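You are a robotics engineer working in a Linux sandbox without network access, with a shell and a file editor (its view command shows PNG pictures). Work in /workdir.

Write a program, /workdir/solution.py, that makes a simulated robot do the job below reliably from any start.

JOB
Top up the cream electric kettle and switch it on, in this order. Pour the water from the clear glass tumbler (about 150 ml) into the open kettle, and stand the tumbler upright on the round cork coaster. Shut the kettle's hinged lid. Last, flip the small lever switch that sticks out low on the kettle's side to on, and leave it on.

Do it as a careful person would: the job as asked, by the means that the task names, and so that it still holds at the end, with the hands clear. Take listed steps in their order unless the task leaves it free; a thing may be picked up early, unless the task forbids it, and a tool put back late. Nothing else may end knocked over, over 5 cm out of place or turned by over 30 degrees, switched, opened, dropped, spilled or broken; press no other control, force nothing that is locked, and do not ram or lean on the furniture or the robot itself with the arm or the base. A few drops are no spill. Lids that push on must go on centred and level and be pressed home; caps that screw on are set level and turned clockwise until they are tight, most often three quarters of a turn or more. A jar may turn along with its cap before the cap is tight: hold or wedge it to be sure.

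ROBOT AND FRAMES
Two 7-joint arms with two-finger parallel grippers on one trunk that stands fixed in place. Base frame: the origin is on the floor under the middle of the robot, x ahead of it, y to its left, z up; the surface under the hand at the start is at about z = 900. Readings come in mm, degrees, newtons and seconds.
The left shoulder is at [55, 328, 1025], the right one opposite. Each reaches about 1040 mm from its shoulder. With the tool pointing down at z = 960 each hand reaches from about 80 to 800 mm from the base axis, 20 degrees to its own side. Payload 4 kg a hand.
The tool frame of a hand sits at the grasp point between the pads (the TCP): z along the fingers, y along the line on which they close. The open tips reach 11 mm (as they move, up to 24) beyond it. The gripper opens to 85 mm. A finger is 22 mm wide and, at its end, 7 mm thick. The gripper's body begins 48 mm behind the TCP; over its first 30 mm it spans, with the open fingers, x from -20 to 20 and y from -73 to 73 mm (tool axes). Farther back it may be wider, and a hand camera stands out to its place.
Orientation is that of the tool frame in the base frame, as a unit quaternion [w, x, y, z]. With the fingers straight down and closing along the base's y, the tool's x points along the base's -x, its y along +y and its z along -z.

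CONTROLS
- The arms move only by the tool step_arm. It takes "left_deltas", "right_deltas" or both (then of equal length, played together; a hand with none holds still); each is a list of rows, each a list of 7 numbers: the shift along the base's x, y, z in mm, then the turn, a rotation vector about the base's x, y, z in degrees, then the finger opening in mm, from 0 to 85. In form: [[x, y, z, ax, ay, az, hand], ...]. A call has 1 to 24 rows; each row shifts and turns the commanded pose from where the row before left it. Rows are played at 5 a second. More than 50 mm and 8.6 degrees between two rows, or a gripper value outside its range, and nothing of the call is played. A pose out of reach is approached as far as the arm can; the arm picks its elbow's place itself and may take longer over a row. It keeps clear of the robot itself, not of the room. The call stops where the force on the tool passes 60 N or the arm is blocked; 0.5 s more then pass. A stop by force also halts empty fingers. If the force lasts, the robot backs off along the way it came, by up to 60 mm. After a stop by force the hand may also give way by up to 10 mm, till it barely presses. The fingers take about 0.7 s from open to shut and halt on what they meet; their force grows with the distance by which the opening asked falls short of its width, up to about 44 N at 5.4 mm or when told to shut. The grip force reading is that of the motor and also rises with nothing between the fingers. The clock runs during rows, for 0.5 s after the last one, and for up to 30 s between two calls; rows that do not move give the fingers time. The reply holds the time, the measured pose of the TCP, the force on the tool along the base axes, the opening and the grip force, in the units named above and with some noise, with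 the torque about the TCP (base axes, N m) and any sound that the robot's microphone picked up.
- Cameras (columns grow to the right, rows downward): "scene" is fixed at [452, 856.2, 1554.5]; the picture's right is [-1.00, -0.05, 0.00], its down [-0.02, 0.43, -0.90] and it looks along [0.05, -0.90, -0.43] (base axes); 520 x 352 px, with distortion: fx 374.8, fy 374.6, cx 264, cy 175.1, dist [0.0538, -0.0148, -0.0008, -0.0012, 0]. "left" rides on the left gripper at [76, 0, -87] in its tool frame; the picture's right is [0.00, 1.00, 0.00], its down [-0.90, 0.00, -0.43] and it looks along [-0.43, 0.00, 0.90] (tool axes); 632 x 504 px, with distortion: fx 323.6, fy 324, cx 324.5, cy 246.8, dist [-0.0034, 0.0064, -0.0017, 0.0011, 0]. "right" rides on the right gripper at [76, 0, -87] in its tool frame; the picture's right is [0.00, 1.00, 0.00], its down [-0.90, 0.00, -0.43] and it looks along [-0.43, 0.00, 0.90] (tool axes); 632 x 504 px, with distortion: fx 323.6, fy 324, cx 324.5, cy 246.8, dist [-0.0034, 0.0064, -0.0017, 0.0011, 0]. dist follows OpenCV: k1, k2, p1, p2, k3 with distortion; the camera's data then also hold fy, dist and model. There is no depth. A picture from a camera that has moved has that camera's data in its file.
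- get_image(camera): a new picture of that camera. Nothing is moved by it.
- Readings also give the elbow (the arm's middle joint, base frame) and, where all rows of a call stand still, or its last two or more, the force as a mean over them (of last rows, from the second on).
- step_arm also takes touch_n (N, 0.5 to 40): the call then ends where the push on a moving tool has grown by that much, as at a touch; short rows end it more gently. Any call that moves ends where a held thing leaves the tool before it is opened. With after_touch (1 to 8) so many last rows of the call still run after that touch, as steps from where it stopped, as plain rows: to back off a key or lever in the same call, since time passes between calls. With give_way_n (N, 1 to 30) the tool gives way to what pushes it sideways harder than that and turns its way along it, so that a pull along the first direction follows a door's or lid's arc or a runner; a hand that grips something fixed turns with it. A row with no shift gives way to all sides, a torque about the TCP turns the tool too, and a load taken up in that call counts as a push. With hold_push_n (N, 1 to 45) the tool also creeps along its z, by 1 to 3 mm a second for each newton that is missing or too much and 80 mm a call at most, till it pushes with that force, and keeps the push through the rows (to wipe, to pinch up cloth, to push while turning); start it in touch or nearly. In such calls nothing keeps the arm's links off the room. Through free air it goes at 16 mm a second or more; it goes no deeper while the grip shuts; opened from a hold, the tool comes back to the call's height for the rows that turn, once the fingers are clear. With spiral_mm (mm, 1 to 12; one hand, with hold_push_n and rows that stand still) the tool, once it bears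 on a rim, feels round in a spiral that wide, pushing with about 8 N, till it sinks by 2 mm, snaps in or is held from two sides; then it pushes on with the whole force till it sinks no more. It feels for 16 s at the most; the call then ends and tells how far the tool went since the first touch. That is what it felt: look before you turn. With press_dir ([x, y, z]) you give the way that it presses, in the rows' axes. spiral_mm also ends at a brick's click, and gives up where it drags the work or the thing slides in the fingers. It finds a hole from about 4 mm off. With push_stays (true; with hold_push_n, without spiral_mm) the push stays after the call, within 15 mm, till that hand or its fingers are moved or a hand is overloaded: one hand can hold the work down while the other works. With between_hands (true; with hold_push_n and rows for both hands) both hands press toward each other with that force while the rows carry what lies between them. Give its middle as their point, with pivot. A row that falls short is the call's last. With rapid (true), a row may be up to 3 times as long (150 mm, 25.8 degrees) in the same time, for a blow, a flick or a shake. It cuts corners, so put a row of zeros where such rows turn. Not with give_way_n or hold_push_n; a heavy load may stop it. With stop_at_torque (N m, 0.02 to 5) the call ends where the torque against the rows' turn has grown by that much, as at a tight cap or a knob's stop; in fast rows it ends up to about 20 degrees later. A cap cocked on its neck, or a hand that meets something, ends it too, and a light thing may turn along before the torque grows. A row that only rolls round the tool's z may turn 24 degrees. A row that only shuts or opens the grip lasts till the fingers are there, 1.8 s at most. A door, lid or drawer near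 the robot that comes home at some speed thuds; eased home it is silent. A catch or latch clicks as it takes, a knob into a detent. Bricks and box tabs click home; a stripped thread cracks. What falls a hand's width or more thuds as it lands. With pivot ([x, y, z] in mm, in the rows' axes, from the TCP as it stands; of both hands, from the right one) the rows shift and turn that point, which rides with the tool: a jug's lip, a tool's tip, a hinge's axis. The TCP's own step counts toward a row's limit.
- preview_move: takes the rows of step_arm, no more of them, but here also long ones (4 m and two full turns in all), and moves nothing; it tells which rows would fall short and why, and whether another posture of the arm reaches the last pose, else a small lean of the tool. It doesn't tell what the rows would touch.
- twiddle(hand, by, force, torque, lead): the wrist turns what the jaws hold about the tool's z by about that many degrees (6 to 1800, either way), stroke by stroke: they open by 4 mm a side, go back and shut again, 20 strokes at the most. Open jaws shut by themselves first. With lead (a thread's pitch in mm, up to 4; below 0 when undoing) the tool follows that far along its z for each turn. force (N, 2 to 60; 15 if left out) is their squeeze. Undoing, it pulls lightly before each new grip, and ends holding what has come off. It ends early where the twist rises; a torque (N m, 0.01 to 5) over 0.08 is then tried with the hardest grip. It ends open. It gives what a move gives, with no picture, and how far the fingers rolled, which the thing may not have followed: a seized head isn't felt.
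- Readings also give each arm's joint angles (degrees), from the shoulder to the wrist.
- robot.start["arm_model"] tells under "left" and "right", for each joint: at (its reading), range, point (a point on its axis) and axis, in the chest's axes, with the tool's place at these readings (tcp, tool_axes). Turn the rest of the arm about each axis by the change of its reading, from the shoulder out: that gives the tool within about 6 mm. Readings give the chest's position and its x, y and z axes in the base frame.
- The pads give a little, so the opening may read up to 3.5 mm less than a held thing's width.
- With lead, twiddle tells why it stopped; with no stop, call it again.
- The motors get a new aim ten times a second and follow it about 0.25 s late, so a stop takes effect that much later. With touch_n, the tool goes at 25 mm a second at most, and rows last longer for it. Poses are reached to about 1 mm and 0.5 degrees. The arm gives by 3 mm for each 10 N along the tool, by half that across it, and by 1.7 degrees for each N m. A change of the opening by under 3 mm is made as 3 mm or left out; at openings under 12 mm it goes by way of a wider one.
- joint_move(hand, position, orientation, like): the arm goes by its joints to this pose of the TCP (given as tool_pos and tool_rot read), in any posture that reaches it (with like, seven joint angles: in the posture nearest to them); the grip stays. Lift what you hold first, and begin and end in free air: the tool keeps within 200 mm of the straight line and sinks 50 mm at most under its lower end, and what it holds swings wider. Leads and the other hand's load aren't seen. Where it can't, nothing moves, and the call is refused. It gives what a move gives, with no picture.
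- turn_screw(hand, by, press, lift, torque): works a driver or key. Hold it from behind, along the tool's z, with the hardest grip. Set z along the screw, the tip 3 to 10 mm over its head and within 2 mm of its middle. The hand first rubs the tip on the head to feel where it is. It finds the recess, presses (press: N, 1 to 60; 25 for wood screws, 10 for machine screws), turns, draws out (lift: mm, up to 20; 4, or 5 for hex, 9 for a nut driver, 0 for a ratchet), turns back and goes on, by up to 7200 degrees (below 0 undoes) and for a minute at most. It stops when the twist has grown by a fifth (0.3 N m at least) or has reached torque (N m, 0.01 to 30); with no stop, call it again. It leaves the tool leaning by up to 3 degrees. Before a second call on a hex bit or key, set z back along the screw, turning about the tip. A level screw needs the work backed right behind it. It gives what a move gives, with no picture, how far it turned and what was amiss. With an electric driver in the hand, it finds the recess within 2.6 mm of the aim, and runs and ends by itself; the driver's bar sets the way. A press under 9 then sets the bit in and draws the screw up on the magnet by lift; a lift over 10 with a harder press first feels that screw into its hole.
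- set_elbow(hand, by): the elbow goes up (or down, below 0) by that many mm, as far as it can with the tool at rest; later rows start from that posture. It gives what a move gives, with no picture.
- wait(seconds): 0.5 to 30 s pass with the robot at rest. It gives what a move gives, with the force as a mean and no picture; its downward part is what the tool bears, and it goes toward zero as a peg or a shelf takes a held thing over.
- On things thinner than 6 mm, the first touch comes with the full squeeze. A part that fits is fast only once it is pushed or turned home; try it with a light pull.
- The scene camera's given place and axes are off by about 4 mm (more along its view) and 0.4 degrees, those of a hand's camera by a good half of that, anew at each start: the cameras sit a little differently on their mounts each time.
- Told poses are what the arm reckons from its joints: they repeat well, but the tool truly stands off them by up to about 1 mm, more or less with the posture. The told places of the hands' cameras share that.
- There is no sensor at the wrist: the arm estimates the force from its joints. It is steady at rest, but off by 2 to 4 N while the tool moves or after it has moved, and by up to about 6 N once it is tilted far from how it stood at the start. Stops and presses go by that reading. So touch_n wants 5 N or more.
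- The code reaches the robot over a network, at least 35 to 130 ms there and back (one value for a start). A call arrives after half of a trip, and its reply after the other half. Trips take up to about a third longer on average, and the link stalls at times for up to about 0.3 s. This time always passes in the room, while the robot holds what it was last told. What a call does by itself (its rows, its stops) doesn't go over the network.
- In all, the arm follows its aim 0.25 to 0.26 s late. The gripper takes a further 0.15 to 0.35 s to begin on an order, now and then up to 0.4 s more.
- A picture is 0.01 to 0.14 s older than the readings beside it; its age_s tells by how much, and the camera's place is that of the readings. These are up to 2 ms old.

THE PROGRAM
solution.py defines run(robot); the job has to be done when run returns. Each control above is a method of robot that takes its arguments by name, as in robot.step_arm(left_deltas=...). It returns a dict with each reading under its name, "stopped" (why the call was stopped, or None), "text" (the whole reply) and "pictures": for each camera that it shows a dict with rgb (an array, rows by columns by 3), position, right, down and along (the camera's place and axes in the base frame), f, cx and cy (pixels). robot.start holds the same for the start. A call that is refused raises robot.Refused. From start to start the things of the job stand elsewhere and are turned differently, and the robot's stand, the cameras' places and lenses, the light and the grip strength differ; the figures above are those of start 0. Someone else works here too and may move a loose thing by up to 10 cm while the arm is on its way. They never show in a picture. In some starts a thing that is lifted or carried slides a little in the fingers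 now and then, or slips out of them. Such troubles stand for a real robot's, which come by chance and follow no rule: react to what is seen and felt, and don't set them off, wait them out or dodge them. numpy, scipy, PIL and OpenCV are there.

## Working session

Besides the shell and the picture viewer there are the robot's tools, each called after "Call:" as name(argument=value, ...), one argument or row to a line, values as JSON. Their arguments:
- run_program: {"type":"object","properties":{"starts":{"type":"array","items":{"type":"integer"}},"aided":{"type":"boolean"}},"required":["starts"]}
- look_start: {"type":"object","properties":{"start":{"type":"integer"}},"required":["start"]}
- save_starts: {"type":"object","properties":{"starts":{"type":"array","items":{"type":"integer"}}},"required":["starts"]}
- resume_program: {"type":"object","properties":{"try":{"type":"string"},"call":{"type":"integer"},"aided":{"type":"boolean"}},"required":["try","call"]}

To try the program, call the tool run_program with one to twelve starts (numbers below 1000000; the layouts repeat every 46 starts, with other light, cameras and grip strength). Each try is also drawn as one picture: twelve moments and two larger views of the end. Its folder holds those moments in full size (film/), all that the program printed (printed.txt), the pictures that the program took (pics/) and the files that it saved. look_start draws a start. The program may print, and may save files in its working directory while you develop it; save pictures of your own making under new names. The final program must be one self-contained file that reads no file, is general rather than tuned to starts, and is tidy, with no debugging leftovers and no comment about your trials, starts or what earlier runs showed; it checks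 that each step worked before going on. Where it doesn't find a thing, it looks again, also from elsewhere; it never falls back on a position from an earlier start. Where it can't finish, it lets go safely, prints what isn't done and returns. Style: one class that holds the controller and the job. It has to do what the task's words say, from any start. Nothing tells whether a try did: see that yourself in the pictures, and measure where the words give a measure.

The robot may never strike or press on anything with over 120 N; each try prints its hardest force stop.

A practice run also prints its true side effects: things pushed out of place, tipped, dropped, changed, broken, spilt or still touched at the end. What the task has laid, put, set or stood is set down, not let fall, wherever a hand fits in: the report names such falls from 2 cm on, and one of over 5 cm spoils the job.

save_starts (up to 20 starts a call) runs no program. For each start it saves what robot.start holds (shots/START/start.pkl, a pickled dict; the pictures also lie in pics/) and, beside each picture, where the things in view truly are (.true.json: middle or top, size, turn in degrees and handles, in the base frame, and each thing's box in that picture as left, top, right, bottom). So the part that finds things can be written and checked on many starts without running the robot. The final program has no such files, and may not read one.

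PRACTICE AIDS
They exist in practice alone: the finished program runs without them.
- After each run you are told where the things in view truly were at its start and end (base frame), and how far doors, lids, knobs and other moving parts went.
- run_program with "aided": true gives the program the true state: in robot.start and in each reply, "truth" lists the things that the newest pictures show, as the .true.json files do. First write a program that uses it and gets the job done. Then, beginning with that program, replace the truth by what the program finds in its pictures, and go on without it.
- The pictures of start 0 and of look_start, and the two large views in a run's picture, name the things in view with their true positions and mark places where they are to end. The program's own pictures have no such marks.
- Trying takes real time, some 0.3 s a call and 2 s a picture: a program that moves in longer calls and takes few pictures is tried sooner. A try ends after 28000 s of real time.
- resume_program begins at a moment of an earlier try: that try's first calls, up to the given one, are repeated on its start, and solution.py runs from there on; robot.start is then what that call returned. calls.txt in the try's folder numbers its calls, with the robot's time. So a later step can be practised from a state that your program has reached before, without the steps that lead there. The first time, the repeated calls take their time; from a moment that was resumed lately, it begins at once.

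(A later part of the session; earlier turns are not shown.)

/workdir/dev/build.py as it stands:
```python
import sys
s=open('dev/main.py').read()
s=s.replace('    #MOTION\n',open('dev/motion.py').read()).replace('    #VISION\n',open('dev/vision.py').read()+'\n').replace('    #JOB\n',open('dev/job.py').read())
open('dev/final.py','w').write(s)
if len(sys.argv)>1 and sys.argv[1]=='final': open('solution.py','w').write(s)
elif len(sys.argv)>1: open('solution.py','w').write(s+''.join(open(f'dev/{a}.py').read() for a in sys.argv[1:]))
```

Call:
run_program(
  starts=[46,47,48,51,52,54,59,79,81,57],
)

```text
start 46: the program ran to its end; ended at 192 s after 95 calls; force stops 0; side effects: none; picture: runs/015_start46/film.png
truly, at the start (base frame, mm): tumbler middle [378.0, -251.0, 946.0], turned -171.0 degrees; electric kettle middle [796.0, -140.0, 1014.0], turned -140.0 degrees; coaster top [379.0, 152.0, 906.0], turned 61.0 degrees; kettle lid middle [779.0, -155.0, 1172.0], turned to 82.0 degrees (shut 0.0, open 82.0); kettle switch middle [715.0, -82.0, 938.0], turned to 0.0 degrees (shut 0.0, open 14.0); coaster middle [379.0, 152.0, 903.0], turned 61.0 degrees; sponge middle [620.0, 335.0, 916.0]; teacup middle [625.0, 200.0, 931.0], turned -70.0 degrees; blue cloth middle [664.0, -339.0, 901.0], its own corners [[559.0, -255.0, 902.0], [576.0, -442.0, 902.0], [764.0, -416.0, 901.0], [743.0, -232.0, 902.0]], 95% lying open; teacup middle [620.0, 70.0, 931.0], turned -120.0 degrees; creased tissue middle [717.0, 496.0, 902.0], its own corners [[667.0, 549.0, 903.0], [676.0, 437.0, 900.0], [768.0, 443.0, 902.0], [761.0, 554.0, 902.0]], 100% lying open
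truly, at the end (base frame, mm): tumbler middle [377.0, 146.0, 952.0], turned -163.0 degrees; electric kettle middle [796.0, -140.0, 1014.0], turned -140.0 degrees; coaster top [379.0, 152.0, 906.0], turned 60.0 degrees; kettle lid middle [818.0, -123.0, 1115.0], turned to -0.0 degrees (shut 0.0, open 82.0); kettle switch middle [717.0, -82.0, 928.0], turned to 14.0 degrees (shut 0.0, open 14.0); teacup middle [620.0, 70.0, 931.0], turned -120.0 degrees; teacup middle [625.0, 200.0, 931.0], turned -70.0 degrees; coaster middle [379.0, 152.0, 903.0], turned 60.0 degrees
truly, parts that move: kettle lid turns from 0 (shut) to 82 (open) degrees: 82 at the start, -0 to 82 on the way, -0 at the end; kettle switch turns from 0 (shut) to 14 (open) degrees: 0 at the start, 0 to 14 on the way, 14 at the end; kitchen scale tare button slides from 0 (shut) to 2 (open) mm: -0 at the start, -0 to -0 on the way, -0 at the end

start 47: the program ran to its end; ended at 178 s after 93 calls; force stops 0; side effects: none; picture: runs/015_start47/film.png
truly, at the start (base frame, mm): tumbler middle [392.0, -111.0, 946.0], turned -57.0 degrees; electric kettle middle [796.0, -140.0, 1014.0], turned -140.0 degrees; coaster top [454.0, 161.0, 906.0], turned 21.0 degrees; kettle lid middle [779.0, -155.0, 1172.0], turned to 82.0 degrees (shut 0.0, open 82.0); kettle switch middle [715.0, -82.0, 938.0], turned to 0.0 degrees (shut 0.0, open 14.0); coaster middle [454.0, 161.0, 903.0], turned 21.0 degrees; sponge middle [620.0, 335.0, 916.0]; teacup middle [625.0, 200.0, 931.0], turned -70.0 degrees; blue cloth middle [664.0, -339.0, 901.0], its own corners [[559.0, -255.0, 902.0], [576.0, -442.0, 902.0], [764.0, -416.0, 901.0], [743.0, -232.0, 902.0]], 95% lying open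; teacup middle [620.0, 70.0, 931.0], turned -120.0 degrees; creased tissue middle [717.0, 496.0, 902.0], its own corners [[667.0, 549.0, 903.0], [676.0, 437.0, 900.0], [768.0, 443.0, 902.0], [761.0, 554.0, 902.0]], 100% lying open
truly, at the end (base frame, mm): tumbler middle [452.0, 162.0, 952.0], turned -46.0 degrees; electric kettle middle [796.0, -140.0, 1014.0], turned -140.0 degrees; coaster top [454.0, 161.0, 906.0], turned 21.0 degrees; kettle lid middle [818.0, -123.0, 1115.0], turned to -0.0 degrees (shut 0.0, open 82.0); kettle switch middle [717.0, -82.0, 928.0], turned to 14.0 degrees (shut 0.0, open 14.0); teacup middle [620.0, 70.0, 931.0], turned -120.0 degrees; teacup middle [625.0, 200.0, 931.0], turned -70.0 degrees; coaster middle [454.0, 161.0, 903.0], turned 21.0 degrees
truly, parts that move: kettle lid turns from 0 (shut) to 82 (open) degrees: 82 at the start, -0 to 82 on the way, -0 at the end; kettle switch turns from 0 (shut) to 14 (open) degrees: 0 at the start, 0 to 14 on the way, 14 at the end; kitchen scale tare button slides from 0 (shut) to 2 (open) mm: -0 at the start, -0 to -0 on the way, -0 at the end

start 48: the program ran to its end; ended at 186 s after 92 calls; force stops 0; side effects: none; picture: runs/015_start48/film.png
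truly, at the start (base frame, mm): tumbler middle [425.0, -135.0, 946.0], turned -122.0 degrees; electric kettle middle [746.0, -140.0, 1014.0], turned -140.0 degrees; coaster top [402.0, 183.0, 906.0], turned -37.0 degrees; kettle lid middle [729.0, -155.0, 1172.0], turned to 82.0 degrees (shut 0.0, open 82.0); kettle switch middle [665.0, -82.0, 938.0], turned to 0.0 degrees (shut 0.0, open 14.0); coaster middle [402.0, 183.0, 903.0], turned -37.0 degrees; sponge middle [570.0, 335.0, 916.0]; teacup middle [575.0, 200.0, 931.0], turned -70.0 degrees; blue cloth middle [614.0, -339.0, 901.0], its own corners [[509.0, -255.0, 902.0], [526.0, -442.0, 902.0], [714.0, -416.0, 901.0], [693.0, -232.0, 902.0]], 95% lying open; teacup middle [570.0, 70.0, 931.0], turned -120.0 degrees; creased tissue middle [667.0, 496.0, 902.0], its own corners [[617.0, 549.0, 903.0], [626.0, 437.0, 900.0], [718.0, 443.0, 902.0], [711.0, 554.0, 902.0]], 100% lying open; dip dish middle [705.0, 220.0, 915.0], turned -90.0 degrees; teaspoon middle [720.0, 330.0, 907.0], turned -20.0 degrees
truly, at the end (base frame, mm): tumbler middle [404.0, 182.0, 952.0], turned -121.0 degrees; electric kettle middle [746.0, -140.0, 1014.0], turned -140.0 degrees; coaster top [402.0, 183.0, 906.0], turned -37.0 degrees; kettle lid middle [768.0, -123.0, 1115.0], turned to -0.0 degrees (shut 0.0, open 82.0); kettle switch middle [667.0, -82.0, 928.0], turned to 14.0 degrees (shut 0.0, open 14.0); teacup middle [570.0, 70.0, 931.0], turned -120.0 degrees; teacup middle [575.0, 200.0, 931.0], turned -70.0 degrees; coaster middle [402.0, 183.0, 903.0], turned -37.0 degrees; dip dish middle [705.0, 220.0, 915.0], turned -90.0 degrees
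truly, parts that move: kettle lid turns from 0 (shut) to 82 (open) degrees: 82 at the start, -0 to 82 on the way, -0 at the end; kettle switch turns from 0 (shut) to 14 (open) degrees: 0 at the start, 0 to 14 on the way, 14 at the end; kitchen scale tare button slides from 0 (shut) to 2 (open) mm: -0 at the start, -0 to -0 on the way, -0 at the end

start 51: the program ran to its end; ended at 189 s after 96 calls; force stops 0; side effects: none; picture: runs/015_start51/film.png
truly, at the start (base frame, mm): tumbler middle [482.0, -277.0, 946.0], turned 39.0 degrees; electric kettle middle [796.0, -140.0, 1014.0], turned -140.0 degrees; coaster top [337.0, 187.0, 906.0], turned -96.0 degrees; kettle lid middle [779.0, -155.0, 1172.0], turned to 82.0 degrees (shut 0.0, open 82.0); kettle switch middle [715.0, -82.0, 938.0], turned to 0.0 degrees (shut 0.0, open 14.0); coaster middle [337.0, 187.0, 903.0], turned -96.0 degrees; sponge middle [620.0, 335.0, 916.0]; teacup middle [625.0, 200.0, 931.0], turned -70.0 degrees; blue cloth middle [664.0, -339.0, 901.0], its own corners [[559.0, -255.0, 902.0], [576.0, -442.0, 902.0], [764.0, -416.0, 901.0], [743.0, -232.0, 902.0]], 95% lying open; teacup middle [620.0, 70.0, 931.0], turned -120.0 degrees; creased tissue middle [717.0, 496.0, 902.0], its own corners [[667.0, 549.0, 903.0], [676.0, 437.0, 900.0], [768.0, 443.0, 902.0], [761.0, 554.0, 902.0]], 100% lying open
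truly, at the end (base frame, mm): tumbler middle [335.0, 188.0, 952.0], turned 12.0 degrees; electric kettle middle [796.0, -140.0, 1014.0], turned -140.0 degrees; coaster top [337.0, 187.0, 906.0], turned -96.0 degrees; kettle lid middle [818.0, -123.0, 1115.0], turned to -0.0 degrees (shut 0.0, open 82.0); kettle switch middle [717.0, -82.0, 928.0], turned to 14.0 degrees (shut 0.0, open 14.0); teacup middle [620.0, 70.0, 931.0], turned -120.0 degrees; teacup middle [625.0, 200.0, 931.0], turned -70.0 degrees
truly, parts that move: kettle lid turns from 0 (shut) to 82 (open) degrees: 82 at the start, -0 to 82 on the way, -0 at the end; kettle switch turns from 0 (shut) to 14 (open) degrees: 0 at the start, 0 to 14 on the way, 14 at the end; kitchen scale tare button slides from 0 (shut) to 2 (open) mm: -0 at the start, -0 to -0 on the way, -0 at the end

start 52: the program ran to its end; ended at 180 s after 96 calls; force stops 0; side effects: none; picture: runs/015_start52/film.png
truly, at the start (base frame, mm): tumbler middle [283.0, -54.0, 946.0], turned -16.0 degrees; electric kettle middle [746.0, -190.0, 1014.0], turned -140.0 degrees; coaster top [321.0, 93.0, 906.0], turned 172.0 degrees; kettle lid middle [729.0, -205.0, 1172.0], turned to 82.0 degrees (shut 0.0, open 82.0); kettle switch middle [665.0, -132.0, 938.0], turned to 0.0 degrees (shut 0.0, open 14.0); blue cloth middle [614.0, -389.0, 901.0], its own corners [[509.0, -305.0, 902.0], [526.0, -492.0, 902.0], [714.0, -466.0, 901.0], [693.0, -282.0, 902.0]], 95% lying open; sponge middle [570.0, 285.0, 916.0]; teacup middle [575.0, 150.0, 931.0], turned -70.0 degrees; coaster middle [321.0, 93.0, 903.0], turned 172.0 degrees; kitchen scale tare button middle [774.0, -470.0, 919.0], slid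 to -0.0 (shut 0.0, open 2.0); kettle base middle [770.0, -170.0, 911.0], turned -140.0 degrees; creased tissue middle [667.0, 446.0, 902.0], its own corners [[617.0, 499.0, 903.0], [626.0, 387.0, 900.0], [718.0, 393.0, 902.0], [711.0, 504.0, 902.0]], 100% lying open; teacup middle [570.0, 20.0, 931.0], turned -120.0 degrees; kitchen scale middle [860.0, -415.0, 909.0], turned -90.0 degrees; dip dish middle [705.0, 170.0, 915.0], turned -90.0 degrees; teaspoon middle [720.0, 280.0, 907.0], turned -20.0 degrees
truly, at the end (base frame, mm): tumbler middle [318.0, 87.0, 952.0], turned -10.0 degrees; electric kettle middle [746.0, -190.0, 1014.0], turned -140.0 degrees; coaster top [321.0, 93.0, 906.0], turned 172.0 degrees; kettle lid middle [768.0, -173.0, 1115.0], turned to -0.0 degrees (shut 0.0, open 82.0); kettle switch middle [667.0, -132.0, 928.0], turned to 14.0 degrees (shut 0.0, open 14.0); teacup middle [570.0, 20.0, 931.0], turned -120.0 degrees; teacup middle [575.0, 150.0, 931.0], turned -70.0 degrees; dip dish middle [705.0, 170.0, 915.0], turned -90.0 degrees
truly, parts that move: kettle lid turns from 0 (shut) to 82 (open) degrees: 82 at the start, -0 to 82 on the way, -0 at the end; kettle switch turns from 0 (shut) to 14 (open) degrees: 0 at the start, 0 to 14 on the way, 14 at the end; kitchen scale tare button slides from 0 (shut) to 2 (open) mm: -0 at the start, -0 to -0 on the way, -0 at the end

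start 54: the program ran to its end; ended at 178 s after 95 calls; force stops 0; side effects: none; picture: runs/015_start54/film.png
truly, at the start (base frame, mm): tumbler middle [279.0, 81.0, 946.0], turned 151.0 degrees; electric kettle middle [746.0, -140.0, 1014.0], turned -140.0 degrees; kettle lid middle [729.0, -155.0, 1172.0], turned to 82.0 degrees (shut 0.0, open 82.0); kettle switch middle [665.0, -82.0, 938.0], turned to 0.0 degrees (shut 0.0, open 14.0); blue cloth middle [614.0, -339.0, 901.0], its own corners [[509.0, -255.0, 902.0], [526.0, -442.0, 902.0], [714.0, -416.0, 901.0], [693.0, -232.0, 902.0]], 95% lying open; sponge middle [570.0, 335.0, 916.0]; teacup middle [575.0, 200.0, 931.0], turned -70.0 degrees; kitchen scale tare button middle [774.0, -420.0, 919.0], slid to -0.0 (shut 0.0, open 2.0); teacup middle [570.0, 70.0, 931.0], turned -120.0 degrees; creased tissue middle [667.0, 496.0, 902.0], its own corners [[617.0, 549.0, 903.0], [626.0, 437.0, 900.0], [718.0, 443.0, 902.0], [711.0, 554.0, 902.0]], 100% lying open; kettle base middle [770.0, -120.0, 911.0], turned -140.0 degrees; dip dish middle [705.0, 220.0, 915.0], turned -90.0 degrees; coaster middle [287.0, -54.0, 903.0], turned 106.0 degrees; kitchen scale middle [860.0, -365.0, 909.0], turned -90.0 degrees; teaspoon middle [720.0, 330.0, 907.0], turned -20.0 degrees
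truly, at the end (base frame, mm): tumbler middle [287.0, -54.0, 952.0], turned 155.0 degrees; electric kettle middle [746.0, -140.0, 1014.0], turned -140.0 degrees; coaster top [287.0, -55.0, 906.0], turned 106.0 degrees; kettle lid middle [768.0, -123.0, 1115.0], turned to -0.0 degrees (shut 0.0, open 82.0); kettle switch middle [667.0, -82.0, 928.0], turned to 14.0 degrees (shut 0.0, open 14.0); teacup middle [570.0, 70.0, 931.0], turned -120.0 degrees; teacup middle [575.0, 200.0, 931.0], turned -70.0 degrees; dip dish middle [705.0, 220.0, 915.0], turned -90.0 degrees
truly, parts that move: kettle lid turns from 0 (shut) to 82 (open) degrees: 82 at the start, -0 to 82 on the way, -0 at the end; kettle switch turns from 0 (shut) to 14 (open) degrees: 0 at the start, 0 to 14 on the way, 14 at the end; kitchen scale tare button slides from 0 (shut) to 2 (open) mm: -0 at the start, -0 to -0 on the way, -0 at the end

start 59: the program ran to its end; ended at 189 s after 96 calls; force stops 0; side effects: none; picture: runs/015_start59/film.png
truly, at the start (base frame, mm): tumbler middle [548.0, -77.0, 946.0], turned 111.0 degrees; electric kettle middle [746.0, -140.0, 1014.0], turned -140.0 degrees; coaster top [297.0, 84.0, 906.0], turned 162.0 degrees; kettle lid middle [729.0, -155.0, 1172.0], turned to 82.0 degrees (shut 0.0, open 82.0); kettle switch middle [665.0, -82.0, 938.0], turned to 0.0 degrees (shut 0.0, open 14.0); sponge middle [570.0, 335.0, 916.0]; teacup middle [575.0, 200.0, 931.0], turned -70.0 degrees; blue cloth middle [614.0, -339.0, 901.0], its own corners [[509.0, -255.0, 902.0], [526.0, -442.0, 902.0], [714.0, -416.0, 901.0], [693.0, -232.0, 902.0]], 95% lying open; coaster middle [297.0, 84.0, 903.0], turned 162.0 degrees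; teacup middle [570.0, 70.0, 931.0], turned -120.0 degrees; creased tissue middle [667.0, 496.0, 902.0], its own corners [[617.0, 549.0, 903.0], [626.0, 437.0, 900.0], [718.0, 443.0, 902.0], [711.0, 554.0, 902.0]], 100% lying open; dip dish middle [705.0, 220.0, 915.0], turned -90.0 degrees; teaspoon middle [720.0, 330.0, 907.0], turned -20.0 degrees
truly, at the end (base frame, mm): tumbler middle [296.0, 79.0, 952.0], turned 34.0 degrees; electric kettle middle [746.0, -140.0, 1014.0], turned -140.0 degrees; coaster top [297.0, 84.0, 906.0], turned 162.0 degrees; kettle lid middle [768.0, -123.0, 1115.0], turned to -0.0 degrees (shut 0.0, open 82.0); kettle switch middle [667.0, -82.0, 928.0], turned to 14.0 degrees (shut 0.0, open 14.0); teacup middle [570.0, 70.0, 931.0], turned -120.0 degrees; teacup middle [575.0, 200.0, 931.0], turned -70.0 degrees; dip dish middle [705.0, 220.0, 915.0], turned -90.0 degrees
truly, parts that move: kettle lid turns from 0 (shut) to 82 (open) degrees: 82 at the start, -0 to 82 on the way, -0 at the end; kettle switch turns from 0 (shut) to 14 (open) degrees: 0 at the start, 0 to 14 on the way, 14 at the end; kitchen scale tare button slides from 0 (shut) to 2 (open) mm: -0 at the start, -0 to -0 on the way, -0 at the end

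start 79: the program ran to its end; ended at 182 s after 94 calls; force stops 0; side effects: none; picture: runs/015_start79/film.png
truly, at the start (base frame, mm): tumbler middle [449.0, -370.0, 946.0], turned -109.0 degrees; electric kettle middle [746.0, -240.0, 1014.0], turned -140.0 degrees; coaster top [403.0, -100.0, 906.0], turned -73.0 degrees; kettle lid middle [729.0, -255.0, 1172.0], turned to 82.0 degrees (shut 0.0, open 82.0); kettle switch middle [665.0, -182.0, 938.0], turned to 0.0 degrees (shut 0.0, open 14.0); sponge middle [570.0, 235.0, 916.0]; coaster middle [403.0, -100.0, 903.0], turned -73.0 degrees; blue cloth middle [614.0, -439.0, 901.0], its own corners [[509.0, -355.0, 902.0], [526.0, -542.0, 902.0], [714.0, -516.0, 901.0], [693.0, -332.0, 902.0]], 95% lying open; teacup middle [575.0, 100.0, 931.0], turned -70.0 degrees; creased tissue middle [667.0, 396.0, 902.0], its own corners [[617.0, 449.0, 903.0], [626.0, 337.0, 900.0], [718.0, 343.0, 902.0], [711.0, 454.0, 902.0]], 100% lying open; teacup middle [570.0, -30.0, 931.0], turned -120.0 degrees; wooden serving board middle [600.0, 630.0, 909.0], turned -86.0 degrees; teaspoon middle [720.0, 230.0, 907.0], turned -20.0 degrees
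truly, at the end (base frame, mm): tumbler middle [407.0, -100.0, 952.0], turned -113.0 degrees; electric kettle middle [746.0, -240.0, 1014.0], turned -140.0 degrees; coaster top [403.0, -100.0, 906.0], turned -73.0 degrees; kettle lid middle [768.0, -223.0, 1115.0], turned to -0.0 degrees (shut 0.0, open 82.0); kettle switch middle [667.0, -182.0, 929.0], turned to 14.0 degrees (shut 0.0, open 14.0); teacup middle [570.0, -30.0, 931.0], turned -120.0 degrees; teacup middle [575.0, 100.0, 931.0], turned -70.0 degrees; dip dish middle [705.0, 120.0, 915.0], turned -90.0 degrees; sponge middle [570.0, 235.0, 916.0]; coaster middle [403.0, -100.0, 903.0], turned -73.0 degrees; teapot lid middle [882.0, 169.0, 1029.0], turned -160.0 degrees
truly, parts that move: kettle lid turns from 0 (shut) to 82 (open) degrees: 82 at the start, -0 to 82 on the way, -0 at the end; kettle switch turns from 0 (shut) to 14 (open) degrees: 0 at the start, 0 to 14 on the way, 14 at the end; kitchen scale tare button slides from 0 (shut) to 2 (open) mm: -0 at the start, -0 to -0 on the way, -0 at the end

start 81: the program ran to its end; ended at 180 s after 95 calls; force stops 0; side effects: none; picture: runs/015_start81/film.png
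truly, at the start (base frame, mm): tumbler middle [312.0, -90.0, 946.0], turned 110.0 degrees; electric kettle middle [746.0, -140.0, 1014.0], turned -140.0 degrees; coaster top [310.0, 58.0, 906.0], turned 32.0 degrees; kettle lid middle [729.0, -155.0, 1172.0], turned to 82.0 degrees (shut 0.0, open 82.0); kettle switch middle [665.0, -82.0, 938.0], turned to 0.0 degrees (shut 0.0, open 14.0); sponge middle [570.0, 335.0, 916.0]; teacup middle [575.0, 200.0, 931.0], turned -70.0 degrees; blue cloth middle [614.0, -339.0, 901.0], its own corners [[509.0, -255.0, 902.0], [526.0, -442.0, 902.0], [714.0, -416.0, 901.0], [693.0, -232.0, 902.0]], 95% lying open; coaster middle [310.0, 58.0, 903.0], turned 32.0 degrees; teacup middle [570.0, 70.0, 931.0], turned -120.0 degrees; creased tissue middle [667.0, 496.0, 902.0], its own corners [[617.0, 549.0, 903.0], [626.0, 437.0, 900.0], [718.0, 443.0, 902.0], [711.0, 554.0, 902.0]], 100% lying open; dip dish middle [705.0, 220.0, 915.0], turned -90.0 degrees; teaspoon middle [720.0, 330.0, 907.0], turned -20.0 degrees
truly, at the end (base frame, mm): tumbler middle [309.0, 56.0, 952.0], turned 107.0 degrees; electric kettle middle [746.0, -140.0, 1014.0], turned -140.0 degrees; coaster top [310.0, 58.0, 906.0], turned 31.0 degrees; kettle lid middle [768.0, -123.0, 1115.0], turned to -0.0 degrees (shut 0.0, open 82.0); kettle switch middle [667.0, -82.0, 928.0], turned to 14.0 degrees (shut 0.0, open 14.0); teacup middle [570.0, 70.0, 931.0], turned -120.0 degrees; teacup middle [575.0, 200.0, 931.0], turned -70.0 degrees; dip dish middle [705.0, 220.0, 915.0], turned -90.0 degrees
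truly, parts that move: kettle lid turns from 0 (shut) to 82 (open) degrees: 82 at the start, -0 to 82 on the way, -0 at the end; kettle switch turns from 0 (shut) to 14 (open) degrees: 0 at the start, 0 to 14 on the way, 14 at the end; kitchen scale tare button slides from 0 (shut) to 2 (open) mm: -0 at the start, -0 to -0 on the way, -0 at the end

start 57: the program ran to its end; ended at 185 s after 95 calls; force stops 0; side effects: none; picture: runs/015_start57/film.png
truly, at the start (base frame, mm): tumbler middle [297.0, 115.0, 946.0], turned 5.0 degrees; electric kettle middle [746.0, -140.0, 1014.0], turned -140.0 degrees; coaster top [306.0, 264.0, 906.0], turned -45.0 degrees; kettle lid middle [729.0, -155.0, 1172.0], turned to 82.0 degrees (shut 0.0, open 82.0); kettle switch middle [665.0, -82.0, 938.0], turned to 0.0 degrees (shut 0.0, open 14.0); coaster middle [306.0, 264.0, 903.0], turned -45.0 degrees; blue cloth middle [614.0, -339.0, 901.0], its own corners [[509.0, -255.0, 902.0], [526.0, -442.0, 902.0], [714.0, -416.0, 901.0], [693.0, -232.0, 902.0]], 95% lying open; sponge middle [570.0, 335.0, 916.0]; teacup middle [575.0, 200.0, 931.0], turned -70.0 degrees; kitchen scale tare button middle [774.0, -420.0, 919.0], slid to -0.0 (shut 0.0, open 2.0); teacup middle [570.0, 70.0, 931.0], turned -120.0 degrees; creased tissue middle [667.0, 496.0, 902.0], its own corners [[617.0, 549.0, 903.0], [626.0, 437.0, 900.0], [718.0, 443.0, 902.0], [711.0, 554.0, 902.0]], 100% lying open; kettle base middle [770.0, -120.0, 911.0], turned -140.0 degrees; dip dish middle [705.0, 220.0, 915.0], turned -90.0 degrees; kitchen scale middle [860.0, -365.0, 909.0], turned -90.0 degrees; teaspoon middle [720.0, 330.0, 907.0], turned -20.0 degrees
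truly, at the end (base frame, mm): tumbler middle [307.0, 260.0, 952.0], turned 17.0 degrees; electric kettle middle [746.0, -140.0, 1014.0], turned -140.0 degrees; coaster top [306.0, 264.0, 906.0], turned -45.0 degrees; kettle lid middle [768.0, -123.0, 1115.0], turned to -0.0 degrees (shut 0.0, open 82.0); kettle switch middle [667.0, -82.0, 928.0], turned to 14.0 degrees (shut 0.0, open 14.0); teacup middle [570.0, 70.0, 931.0], turned -120.0 degrees; teacup middle [575.0, 200.0, 931.0], turned -70.0 degrees; dip dish middle [705.0, 220.0, 915.0], turned -90.0 degrees
truly, parts that move: kettle lid turns from 0 (shut) to 82 (open) degrees: 82 at the start, -0 to 82 on the way, -0 at the end; kettle switch turns from 0 (shut) to 14 (open) degrees: 0 at the start, 0 to 14 on the way, 14 at the end; kitchen scale tare button slides from 0 (shut) to 2 (open) mm: -0 at the start, -0 to -0 on the way, -0 at the end
```

```bash
cd /workdir && ls dev && python3 dev/rep.py 015 && python3 dev/build.py && wc -l dev/final.py
```

```text
aided.py
base.py
build.py
f1.py
faults.py
final.py
head.py
job.py
kin.py
m1.png
m2.png
main.py
mont.py
motion.py
moved.py
rep.py
show.py
slides.py
sub.py
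summ.py
sweep.py
t1.py
t10.py
t11.py
t12.py
t13.py
t14.py
t15.py
t16.py
t17.py
t18.py
t19.py
t2.py
t20.py
t21.py
t22.py
t3.py
t4.py
t5.py
t6.py
t7.py
t8.py
t9.py
vis.py
vision.py
wrap.py
== runs/015_start46 done 4 ['cpu 28']
  rate [377 -248] 1.19 | glass [378 -246] 0.91 [378 -247] 0.89 [378 -247] 0.74 [378 -247] 0.81 [375 151] 0.89
  coaster [376 150] 0.89 [376 153] 0.55 [696 -182] 0.17 [702 -182] 0.17 | [377 152] 0.89 [-0 -0 -0] [378 155] 0.94 [-0 -0 -0] | head -85 -> -85 -86 -> -86
  kettle [820 -119] -0.2 0.79 0.60 [820 -116] 116.6 0.77 0.33 | held min 0.55 grips [48 0 0 0] [53 -0 1 -2] [56 1 1 -1] | bend 26.0 108.0 q5 148.0 q7 146.0 elbow 1245 lamp ['True']
== runs/015_start47 done 4 ['cpu 27']
  rate [391 -110] 1.30 | glass [391 -112] 0.94 [390 -112] 0.92 [391 -112] 0.95 [391 -111] 0.89 [451 160] 0.86
  coaster [453 162] 0.90 [455 161] 0.77 [315 -63] 0.20 [702 -180] 0.16 | [453 161] 0.82 [-0 -0 -0] [453 160] 0.91 [-0 -0 -0] | head -88 -> -88 -72 -> -72
  kettle [821 -120] -0.2 0.82 0.58 [821 -126] 115.3 0.78 0.32 | held min 0.43 grips [47 -0 0 0] [46 3 -1 1] [54 3 -1 -1] | bend 27.0 108.0 q5 148.0 q7 148.0 elbow 1243 lamp ['True']
== runs/015_start48 done 4 ['cpu 28']
  rate [427 -132] 0.78 | glass [426 -134] 0.86 [426 -134] 0.92 [426 -134] 0.88 [427 -134] 0.89 [405 183] 0.79
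  coaster [404 185] 0.86 [405 185] 0.55 [291 -222] 0.16 [652 -179] 0.17 | [404 185] 0.83 [-0 -0 -0] [403 184] 0.93 [-0 -0 -0] | head -82 -> -82 -78 -> -78
  kettle [771 -117] 0.7 0.75 0.57 [773 -123] 112.4 0.76 0.36 | held min 0.76 grips [48 0 0 0] | bend 22.0 108.0 q5 152.0 q7 152.0 elbow 1284 lamp ['True']
== runs/015_start51 done 4 ['cpu 29']
  rate [481 -272] 0.79 [480 -271] 0.79 | glass [480 -273] 0.92 [481 -275] 0.80 [481 -274] 0.71 [480 -275] 0.77 [335 193] 0.78
  coaster [334 191] 0.87 [334 192] 0.51 [315 -60] 0.18 [694 -169] 0.15 | [336 191] 0.79 [-0 -0 -0] [337 192] 0.90 [-0 -0 -0] | head -73 -> -73 -93 -> -93
  kettle [817 -117] -0.0 0.77 0.51 [825 -120] 116.8 0.67 0.32 | held min 0.17 grips [26 -1 -0 0] | bend 26.0 108.0 q5 148.0 q7 147.0 elbow 1258 lamp ['True']
== runs/015_start52 done 4 ['cpu 26']
  rate [281 -58] 0.49 [281 -59] 0.50 | glass [282 -53] 0.67 [282 -52] 0.87 [283 -52] 0.89 [282 -51] 0.79 [318 87] 0.83
  coaster [320 88] 0.83 [319 87] 0.53 [756 -190] 0.00 [649 -233] 0.17 | [319 91] 0.86 [-0 -0 -0] [319 93] 0.93 [-0 -0 -0] | head -107 -> -107 -101 -> -101
  kettle [771 -174] 0.3 0.73 0.59 [768 -169] 118.8 0.70 0.18 | held min 0.77 grips [47 -1 0 0] | bend 17.0 108.0 q5 155.0 q7 159.0 elbow 1269 lamp ['True']
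== runs/015_start54 done 4 ['cpu 29']
  rate [279 80] 0.70 | glass [279 79] 0.74 [279 76] 0.72 [281 78] 0.77 [279 81] 0.71 [287 -54] 0.75
  coaster [287 -54] 0.85 [287 -55] 0.92 [287 -55] 0.81 [649 -175] 0.16 | [286 -56] 0.88 [-0 -0 -0] [286 -57] 0.95 [-0 -0 -0] | head -110 -> -110 -106 -> -106
  kettle [771 -121] 0.3 0.81 0.66 [769 -114] 112.4 0.77 0.38 | held min 0.74 grips [44 2 -1 3] | bend 22.0 108.0 q5 149.0 q7 150.0 elbow 1284 lamp ['True']
== runs/015_start57 done 4 ['cpu 27']
  rate [296 115] 0.67 [296 115] 0.66 | glass [298 117] 0.85 [297 120] 0.76 [297 120] 0.74 [296 119] 0.71 [307 262] 0.89
  coaster [305 263] 0.73 [306 265] 0.80 [289 -282] 0.16 [649 -175] 0.18 | [306 264] 0.78 [-0 -0 -0] [307 265] 0.89 [-0 -0 -0] | head -105 -> -105 -86 -> -86
  kettle [771 -120] 0.7 0.80 0.67 [770 -121] 112.3 0.73 0.35 | held min 0.76 grips [48 1 0 0] | bend 22.0 109.0 q5 152.0 q7 152.0 elbow 1285 lamp ['True']
== runs/015_start59 done 4 ['cpu 28']
  rate [549 -81] 0.85 | glass [546 -76] 0.88 [547 -77] 0.86 [547 -76] 0.74 [546 -77] 0.75 [297 79] 0.70
  coaster [296 80] 0.84 [297 81] 0.76 [289 -262] 0.16 [652 -184] 0.16 | [297 81] 0.87 [-0 -0 -0] [298 83] 0.93 [-0 -0 -0] | head -66 -> -28 -106 -> -106
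  kettle [772 -122] 0.4 0.75 0.58 [769 -123] 112.7 0.80 0.37 | held min 0.79 grips [48 -1 0 0] | bend 21.0 108.0 q5 151.0 q7 152.0 elbow 1282 lamp ['True']
== runs/015_start79 done 4 ['cpu 28']
  rate [449 -367] 0.38 | glass [451 -367] 0.81 [452 -368] 0.87 [451 -368] 0.71 [451 -368] 0.75 [409 -96] 0.76
  coaster [405 -93] 0.81 [407 -96] 0.83 [408 -98] 0.79 [582 -24] 0.00 | [407 -98] 0.87 [-0 -0 -0] [406 -97] 0.93 [-0 -0 -0] | head -77 -> -75 -87 -> -87
  kettle [772 -216] 0.8 0.76 0.56 [771 -224] -2.5 0.73 0.16 | held min 0.37 grips [48 0 0 0] [55 1 -0 -4] [57 5 -0 1] | bend 15.0 108.0 q5 154.0 q7 162.0 elbow 1255 lamp ['True']
== runs/015_start81 done 4 ['cpu 27']
  rate [311 -88] 0.81 | glass [312 -89] 0.79 [312 -89] 0.76 [311 -89] 0.83 [312 -89] 0.80 [308 58] 0.76
  coaster [308 57] 0.87 [309 57] 0.87 [287 -199] 0.18 [650 -184] 0.18 | [309 57] 0.88 [-0 -0 -0] [310 58] 0.94 [-0 -0 -0] | head -101 -> -101 -104 -> -104
  kettle [770 -121] 0.5 0.80 0.63 [769 -122] 112.7 0.81 0.38 | held min 0.69 grips [47 1 0 0] | bend 22.0 108.0 q5 153.0 q7 153.0 elbow 1285 lamp ['True']
867 dev/final.py
```

```bash
cd /workdir && cat dev/main.py dev/motion.py
```

```text
"""Top up the kettle from the tumbler, stand the tumbler on its coaster, shut the lid and switch on.

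The left arm does the work, guided by its hand camera; the right arm is parked where its camera watches the
kettle. Things are found by fitting their outlines to the pictures. Units are mm, degrees and newtons.
"""
import cv2
import numpy as np
from scipy.optimize import differential_evolution, least_squares
from scipy.spatial.transform import Rotation

UP = np.array([0.0, 0.0, 1.0])
TABLE = 900.0
AREA_LOW, AREA_HIGH = np.array([160.0, -540.0]), np.array([760.0, 540.0])  # searched for tumbler and coaster
KETTLE_AREA_LOW, KETTLE_AREA_HIGH = np.array([450.0, -500.0]), np.array([1000.0, 500.0])

GLASS_HEIGHT, GLASS_RADIUS, GLASS_FOOT_RADIUS = 92.0, 39.0, 34.0
WIDTH_PER_MM = 2.0 * (GLASS_RADIUS - GLASS_FOOT_RADIUS) / GLASS_HEIGHT
RIM_CUES = np.float32([[1, 1, 0], [0, 0, 0], [0, -1, -0.6]])  # in which its rim is low: red, red over blue, lack of blue
COASTER_TOP, COASTER_RADIUS = TABLE + 6.0, 50.0

# The kettle. Angles run anticlockwise from the side that has the handle and the hinge.
MOUTH_Z, MOUTH_RADIUS, BODY_FOOT_Z, BODY_TAPER = TABLE + 212.0, 60.0, TABLE + 30.0, 0.099
HINGE_RADIUS, HINGE_Z, LID_TOP = 62.0, TABLE + 215.0, TABLE + 221.0
GAUGE_ANGLES, GAUGE_Z = (-113.0, -93.0), (TABLE + 47.0, TABLE + 158.0)
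HANDLE_RADIUS, HANDLE_Z, HANDLE_HALF_WIDTH = 124.0, (TABLE + 80.0, TABLE + 175.0), 11.0
LEVER_ANGLE, PADDLE_RADIUS, PADDLE_Z = -60.0, 110.0, TABLE + 42.0
LAMP_RADIUS, LAMP_Z = 107.0, TABLE + 32.0

# The hand. It takes the tumbler from the side, so that a roll of the wrist pours.
OPEN, SHUT = 85.0, 0.0
FINGERTIP = np.array([-11.0, 0.0, 22.0])  # the lower corner of the shut fingers, in the tool frame
HAND_OUTLINE = ((-20.0, 0.0, 48.0, 80.0, 110.0, 220.0, 260.0), (48.0, 52.0, 73.0, 73.0, 50.0, 40.0, 0.0))  # back, half width
WRIST_BACK = 355.0  # how far the wrist comes to lie behind a place that the hand approaches
GRASP_PITCH, GRASP_HEIGHT, CARRY_Z = 17.0, 44.0, TABLE + 180.0
APPROACH = ((72.0, 136.0), (72.0, 50.0), (40.0, 12.0), (0.0, 0.0))  # stages: how far back, how far up
LEFT_POSTURE, RIGHT_POSTURE = (0.0, 10.0, 15.0, 80.0, 130.0, -80.0, -100.0), (0.0, -10.0, 0.0, 75.0, 0.0, 70.0, 0.0)

# Places to look from: position, heading and pitch of the hand.
TABLE_LOOKOUTS = (((430.0, 400.0, 1270.0), -60.0, 52.0), ((400.0, 190.0, 1270.0), -80.0, 52.0),
                  ((410.0, -40.0, 1270.0), -85.0, 48.0), ((480.0, -150.0, 1220.0), -100.0, 42.0),
                  ((500.0, 100.0, 1200.0), -100.0, 42.0), ((330.0, 500.0, 1140.0), -65.0, 50.0))
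KETTLE_LOOKOUTS = (((560.0, 30.0, 1290.0), -50.0, 40.0), ((620.0, 110.0, 1270.0), -60.0, 36.0),
                   ((500.0, 200.0, 1290.0), -25.0, 36.0))
RIGHT_LOOKOUT = ((420.0, -325.0, 1380.0), 0.0, 45.0)


def unit(vectors):
    return vectors / np.linalg.norm(vectors, axis=-1, keepdims=True)


def bearing(degrees):
    """Level unit vectors at the given angles from the base's x."""
    angle = np.radians(degrees)
    return np.stack([np.cos(angle), np.sin(angle), np.zeros_like(angle)], axis=-1)


def bearing_of(vectors):
    return np.degrees(np.arctan2(vectors[..., 1], vectors[..., 0]))


def at_height(points, z):
    return np.asarray(points, float) @ np.eye(np.shape(points)[-1], 3) * [1, 1, 0] + UP * z


def apart(first, second):
    """The level distance between places."""
    return np.linalg.norm(first[..., :2] - second[..., :2], axis=-1)


def turn(axis, degrees):
    return Rotation.from_rotvec(unit(np.asarray(axis, float)) * degrees, degrees=True).as_matrix()


def turn_between(start, end):
    return Rotation.from_matrix(end @ start.T).as_rotvec(degrees=True)


def pointing(heading, pitch):
    """Tool axes with the fingers along a heading, pitched down, closing level, the camera on top."""
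    along = bearing(heading) * np.cos(np.radians(pitch)) - UP * np.sin(np.radians(pitch))
    across = bearing(heading - 90.0)
    return np.column_stack([np.cross(across, along), across, along])


def maximise(score, low, high, count):
    """The best point in a box and its score: a broad sweep, whose best points are then bred on."""
    points = np.random.default_rng(0).uniform(low, high, (count, len(low)))
    best = differential_evolution(lambda columns: -score(columns.T), list(zip(low, high)), seed=0, maxiter=30, tol=1e-3,
                                  init=points[np.argsort(-score(points))[:40]], vectorized=True, updating="deferred",
                                  polish=False)
    return best.x, -float(best.fun)


class KettleJob:
    def __init__(self, robot):
        self.robot = robot
        self.readings = dict(robot.start)
        self.arm = {key: np.array(value, float) for key, value in robot.start["arm_model"]["left"].items()}
        self.chest = np.array(robot.start["chest position"], float)
        self.shoulder = self.chest + self.arm["point"][1]
        self.opening = OPEN
        self.table_views = []
        self.glass = self.coaster = self.kettle = self.handle = self.kettle_from_right = None
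        self.grip = self.grip_seen = self.grip_width = None  # while the tumbler is held: as it is, as seen, as felt

    #MOTION
    #VISION
    #JOB


def run(robot):
    KettleJob(robot).run()
    # ---------------------------------------------------------------- moving the arms

    def pose(self):
        w, x, y, z = self.readings["left_tool_rot"]
        return np.array(self.readings["left_tool_pos"], float), Rotation.from_quat([x, y, z, w]).as_matrix()

    def note(self, reply):
        """Keep the readings of a call; tell whether it ran to its end."""
        self.readings.update(reply)
        return not reply["stopped"]

    def is_at(self, position, axes):
        now, axes_now = self.pose()
        return np.linalg.norm(position - now) < 6.0 and np.linalg.norm(turn_between(axes_now, axes)) < 3.0

    @staticmethod
    def legs(start, end, mm, degrees):
        """The straight way between two poses cut into equal legs: their number, shift and turn."""
        shift, spin = end[0] - start[0], turn_between(start[1], end[1])
        count = int(max(1, np.ceil(np.linalg.norm(shift) / mm), np.ceil(np.linalg.norm(spin) / degrees)))
        return count, shift / count, spin / count

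    def play(self, poses, mm, **options):
        """Go straight from pose to pose at so many mm a row; tell whether nothing stopped the hand."""
        rows = []
        for start, end in zip([self.pose(), *poses], poses):
            count, shift, spin = self.legs(start, end, mm, 8.0)
            rows += [[*shift.tolist(), *spin.tolist(), self.opening]] * count
        return all(self.note(self.robot.step_arm(left_deltas=rows[first:first + 24], **options))
                   for first in range(0, len(rows), 24))

    def move(self, poses, mm=20.0):
        """Like play, for ways that should be free. A hand that starts out pressing falls short and is sent on."""
        if self.play(poses, mm) and not self.is_at(*poses[-1]):
            self.play(poses[-1:], mm)
        if not self.is_at(*poses[-1]):
            raise RuntimeError(f"the hand didn't get to {np.round(poses[-1][0])}: {self.readings['stopped'] or 'out of reach'}")

    def set_fingers(self, opening):
        self.opening = opening
        self.note(self.robot.step_arm(left_deltas=[[0.0] * 6 + [opening]]))

    def feel_down(self, lowest, touch):
        """Sink till something bears the hand twice at the same height; tell whether that came above the lowest z."""
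        position, axes = self.pose()
        for _ in range(5):
            before = self.pose()[0][2]
            if self.play([(at_height(position, lowest), axes)], 2.0, touch_n=touch):
                return False
            if before - self.pose()[0][2] < 1.5:
                return True
        return False

    def forward(self, joints):
        """The left tool's pose at the given joint angles."""
        position, axes = self.arm["tcp"], self.arm["tool_axes"].T
        changes = Rotation.from_rotvec(self.arm["axis"] * (joints - self.arm["at"])[:, None], degrees=True).as_matrix()
        for point, change in zip(self.arm["point"][::-1], changes[::-1]):
            position, axes = point + change @ (position - point), change @ axes
        return self.chest + position, axes

    def posture(self, position, axes):
        """Joint angles for a pose, with the elbow high and the wrist neither straight nor bent to its limit."""
        def misfit(joints):
            reached, reached_axes = self.forward(joints)
            comfort = [joints[2] - LEFT_POSTURE[2], joints[5] - np.clip(joints[5], -95.0, -35.0)]
            return np.concatenate([reached - position, 5.0 * turn_between(axes, reached_axes), 0.05 * np.array(comfort)])

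        low, high = self.arm["range"].T + [[8.0], [-8.0]]
        low[1:3], high[1:3], high[5] = -50.0, 75.0, -2.0
        seeds = np.clip([self.readings["left_joint angles"], LEFT_POSTURE], low + 1.0, high - 1.0)
        return min((least_squares(misfit, seed, bounds=(low, high), max_nfev=60) for seed in seeds), key=lambda fit: fit.cost).x

    def swing(self, hand, position, axes, like):
        """One move by the joints; tell whether it was made."""
        x, y, z, w = Rotation.from_matrix(axes).as_quat().tolist()
        try:
            return self.note(self.robot.joint_move(hand=hand, position=np.asarray(position, float).tolist(),
                                                   orientation=[w, x, y, z], like=[float(angle) for angle in like]))
        except self.robot.Refused:
            return False

    def travel(self, position, axes):
        """Go through free air in short moves by the joints, which keep the tool level and the elbow in its place."""
        position = np.asarray(position, float)
        start, start_axes = self.pose()
        count, shift, spin = self.legs((start, start_axes), (position, axes), 160.0, 25.0)
        for leg in range(1, count + 1):
            pose = start + leg * shift, Rotation.from_rotvec(leg * spin, degrees=True).as_matrix() @ start_axes
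            if not self.swing("left", *pose, self.posture(*pose)) and self.readings["stopped"]:
                raise RuntimeError(f"the hand was stopped on its way: {self.readings['stopped']}")
            if not self.is_at(*pose):
                self.move([pose])

    def unfold(self):
        """Bring both arms from wherever they start into their working postures."""
        position, heading, pitch = RIGHT_LOOKOUT
        if not self.swing("right", position, pointing(heading, pitch), RIGHT_POSTURE):
            raise RuntimeError("the right arm can't be parked")
        for position, heading, pitch in TABLE_LOOKOUTS:
            pose = np.array(position), pointing(heading, pitch)
            if self.swing("left", *pose, self.posture(*pose)):
                return
        raise RuntimeError("the left arm can't get into its working posture")
```

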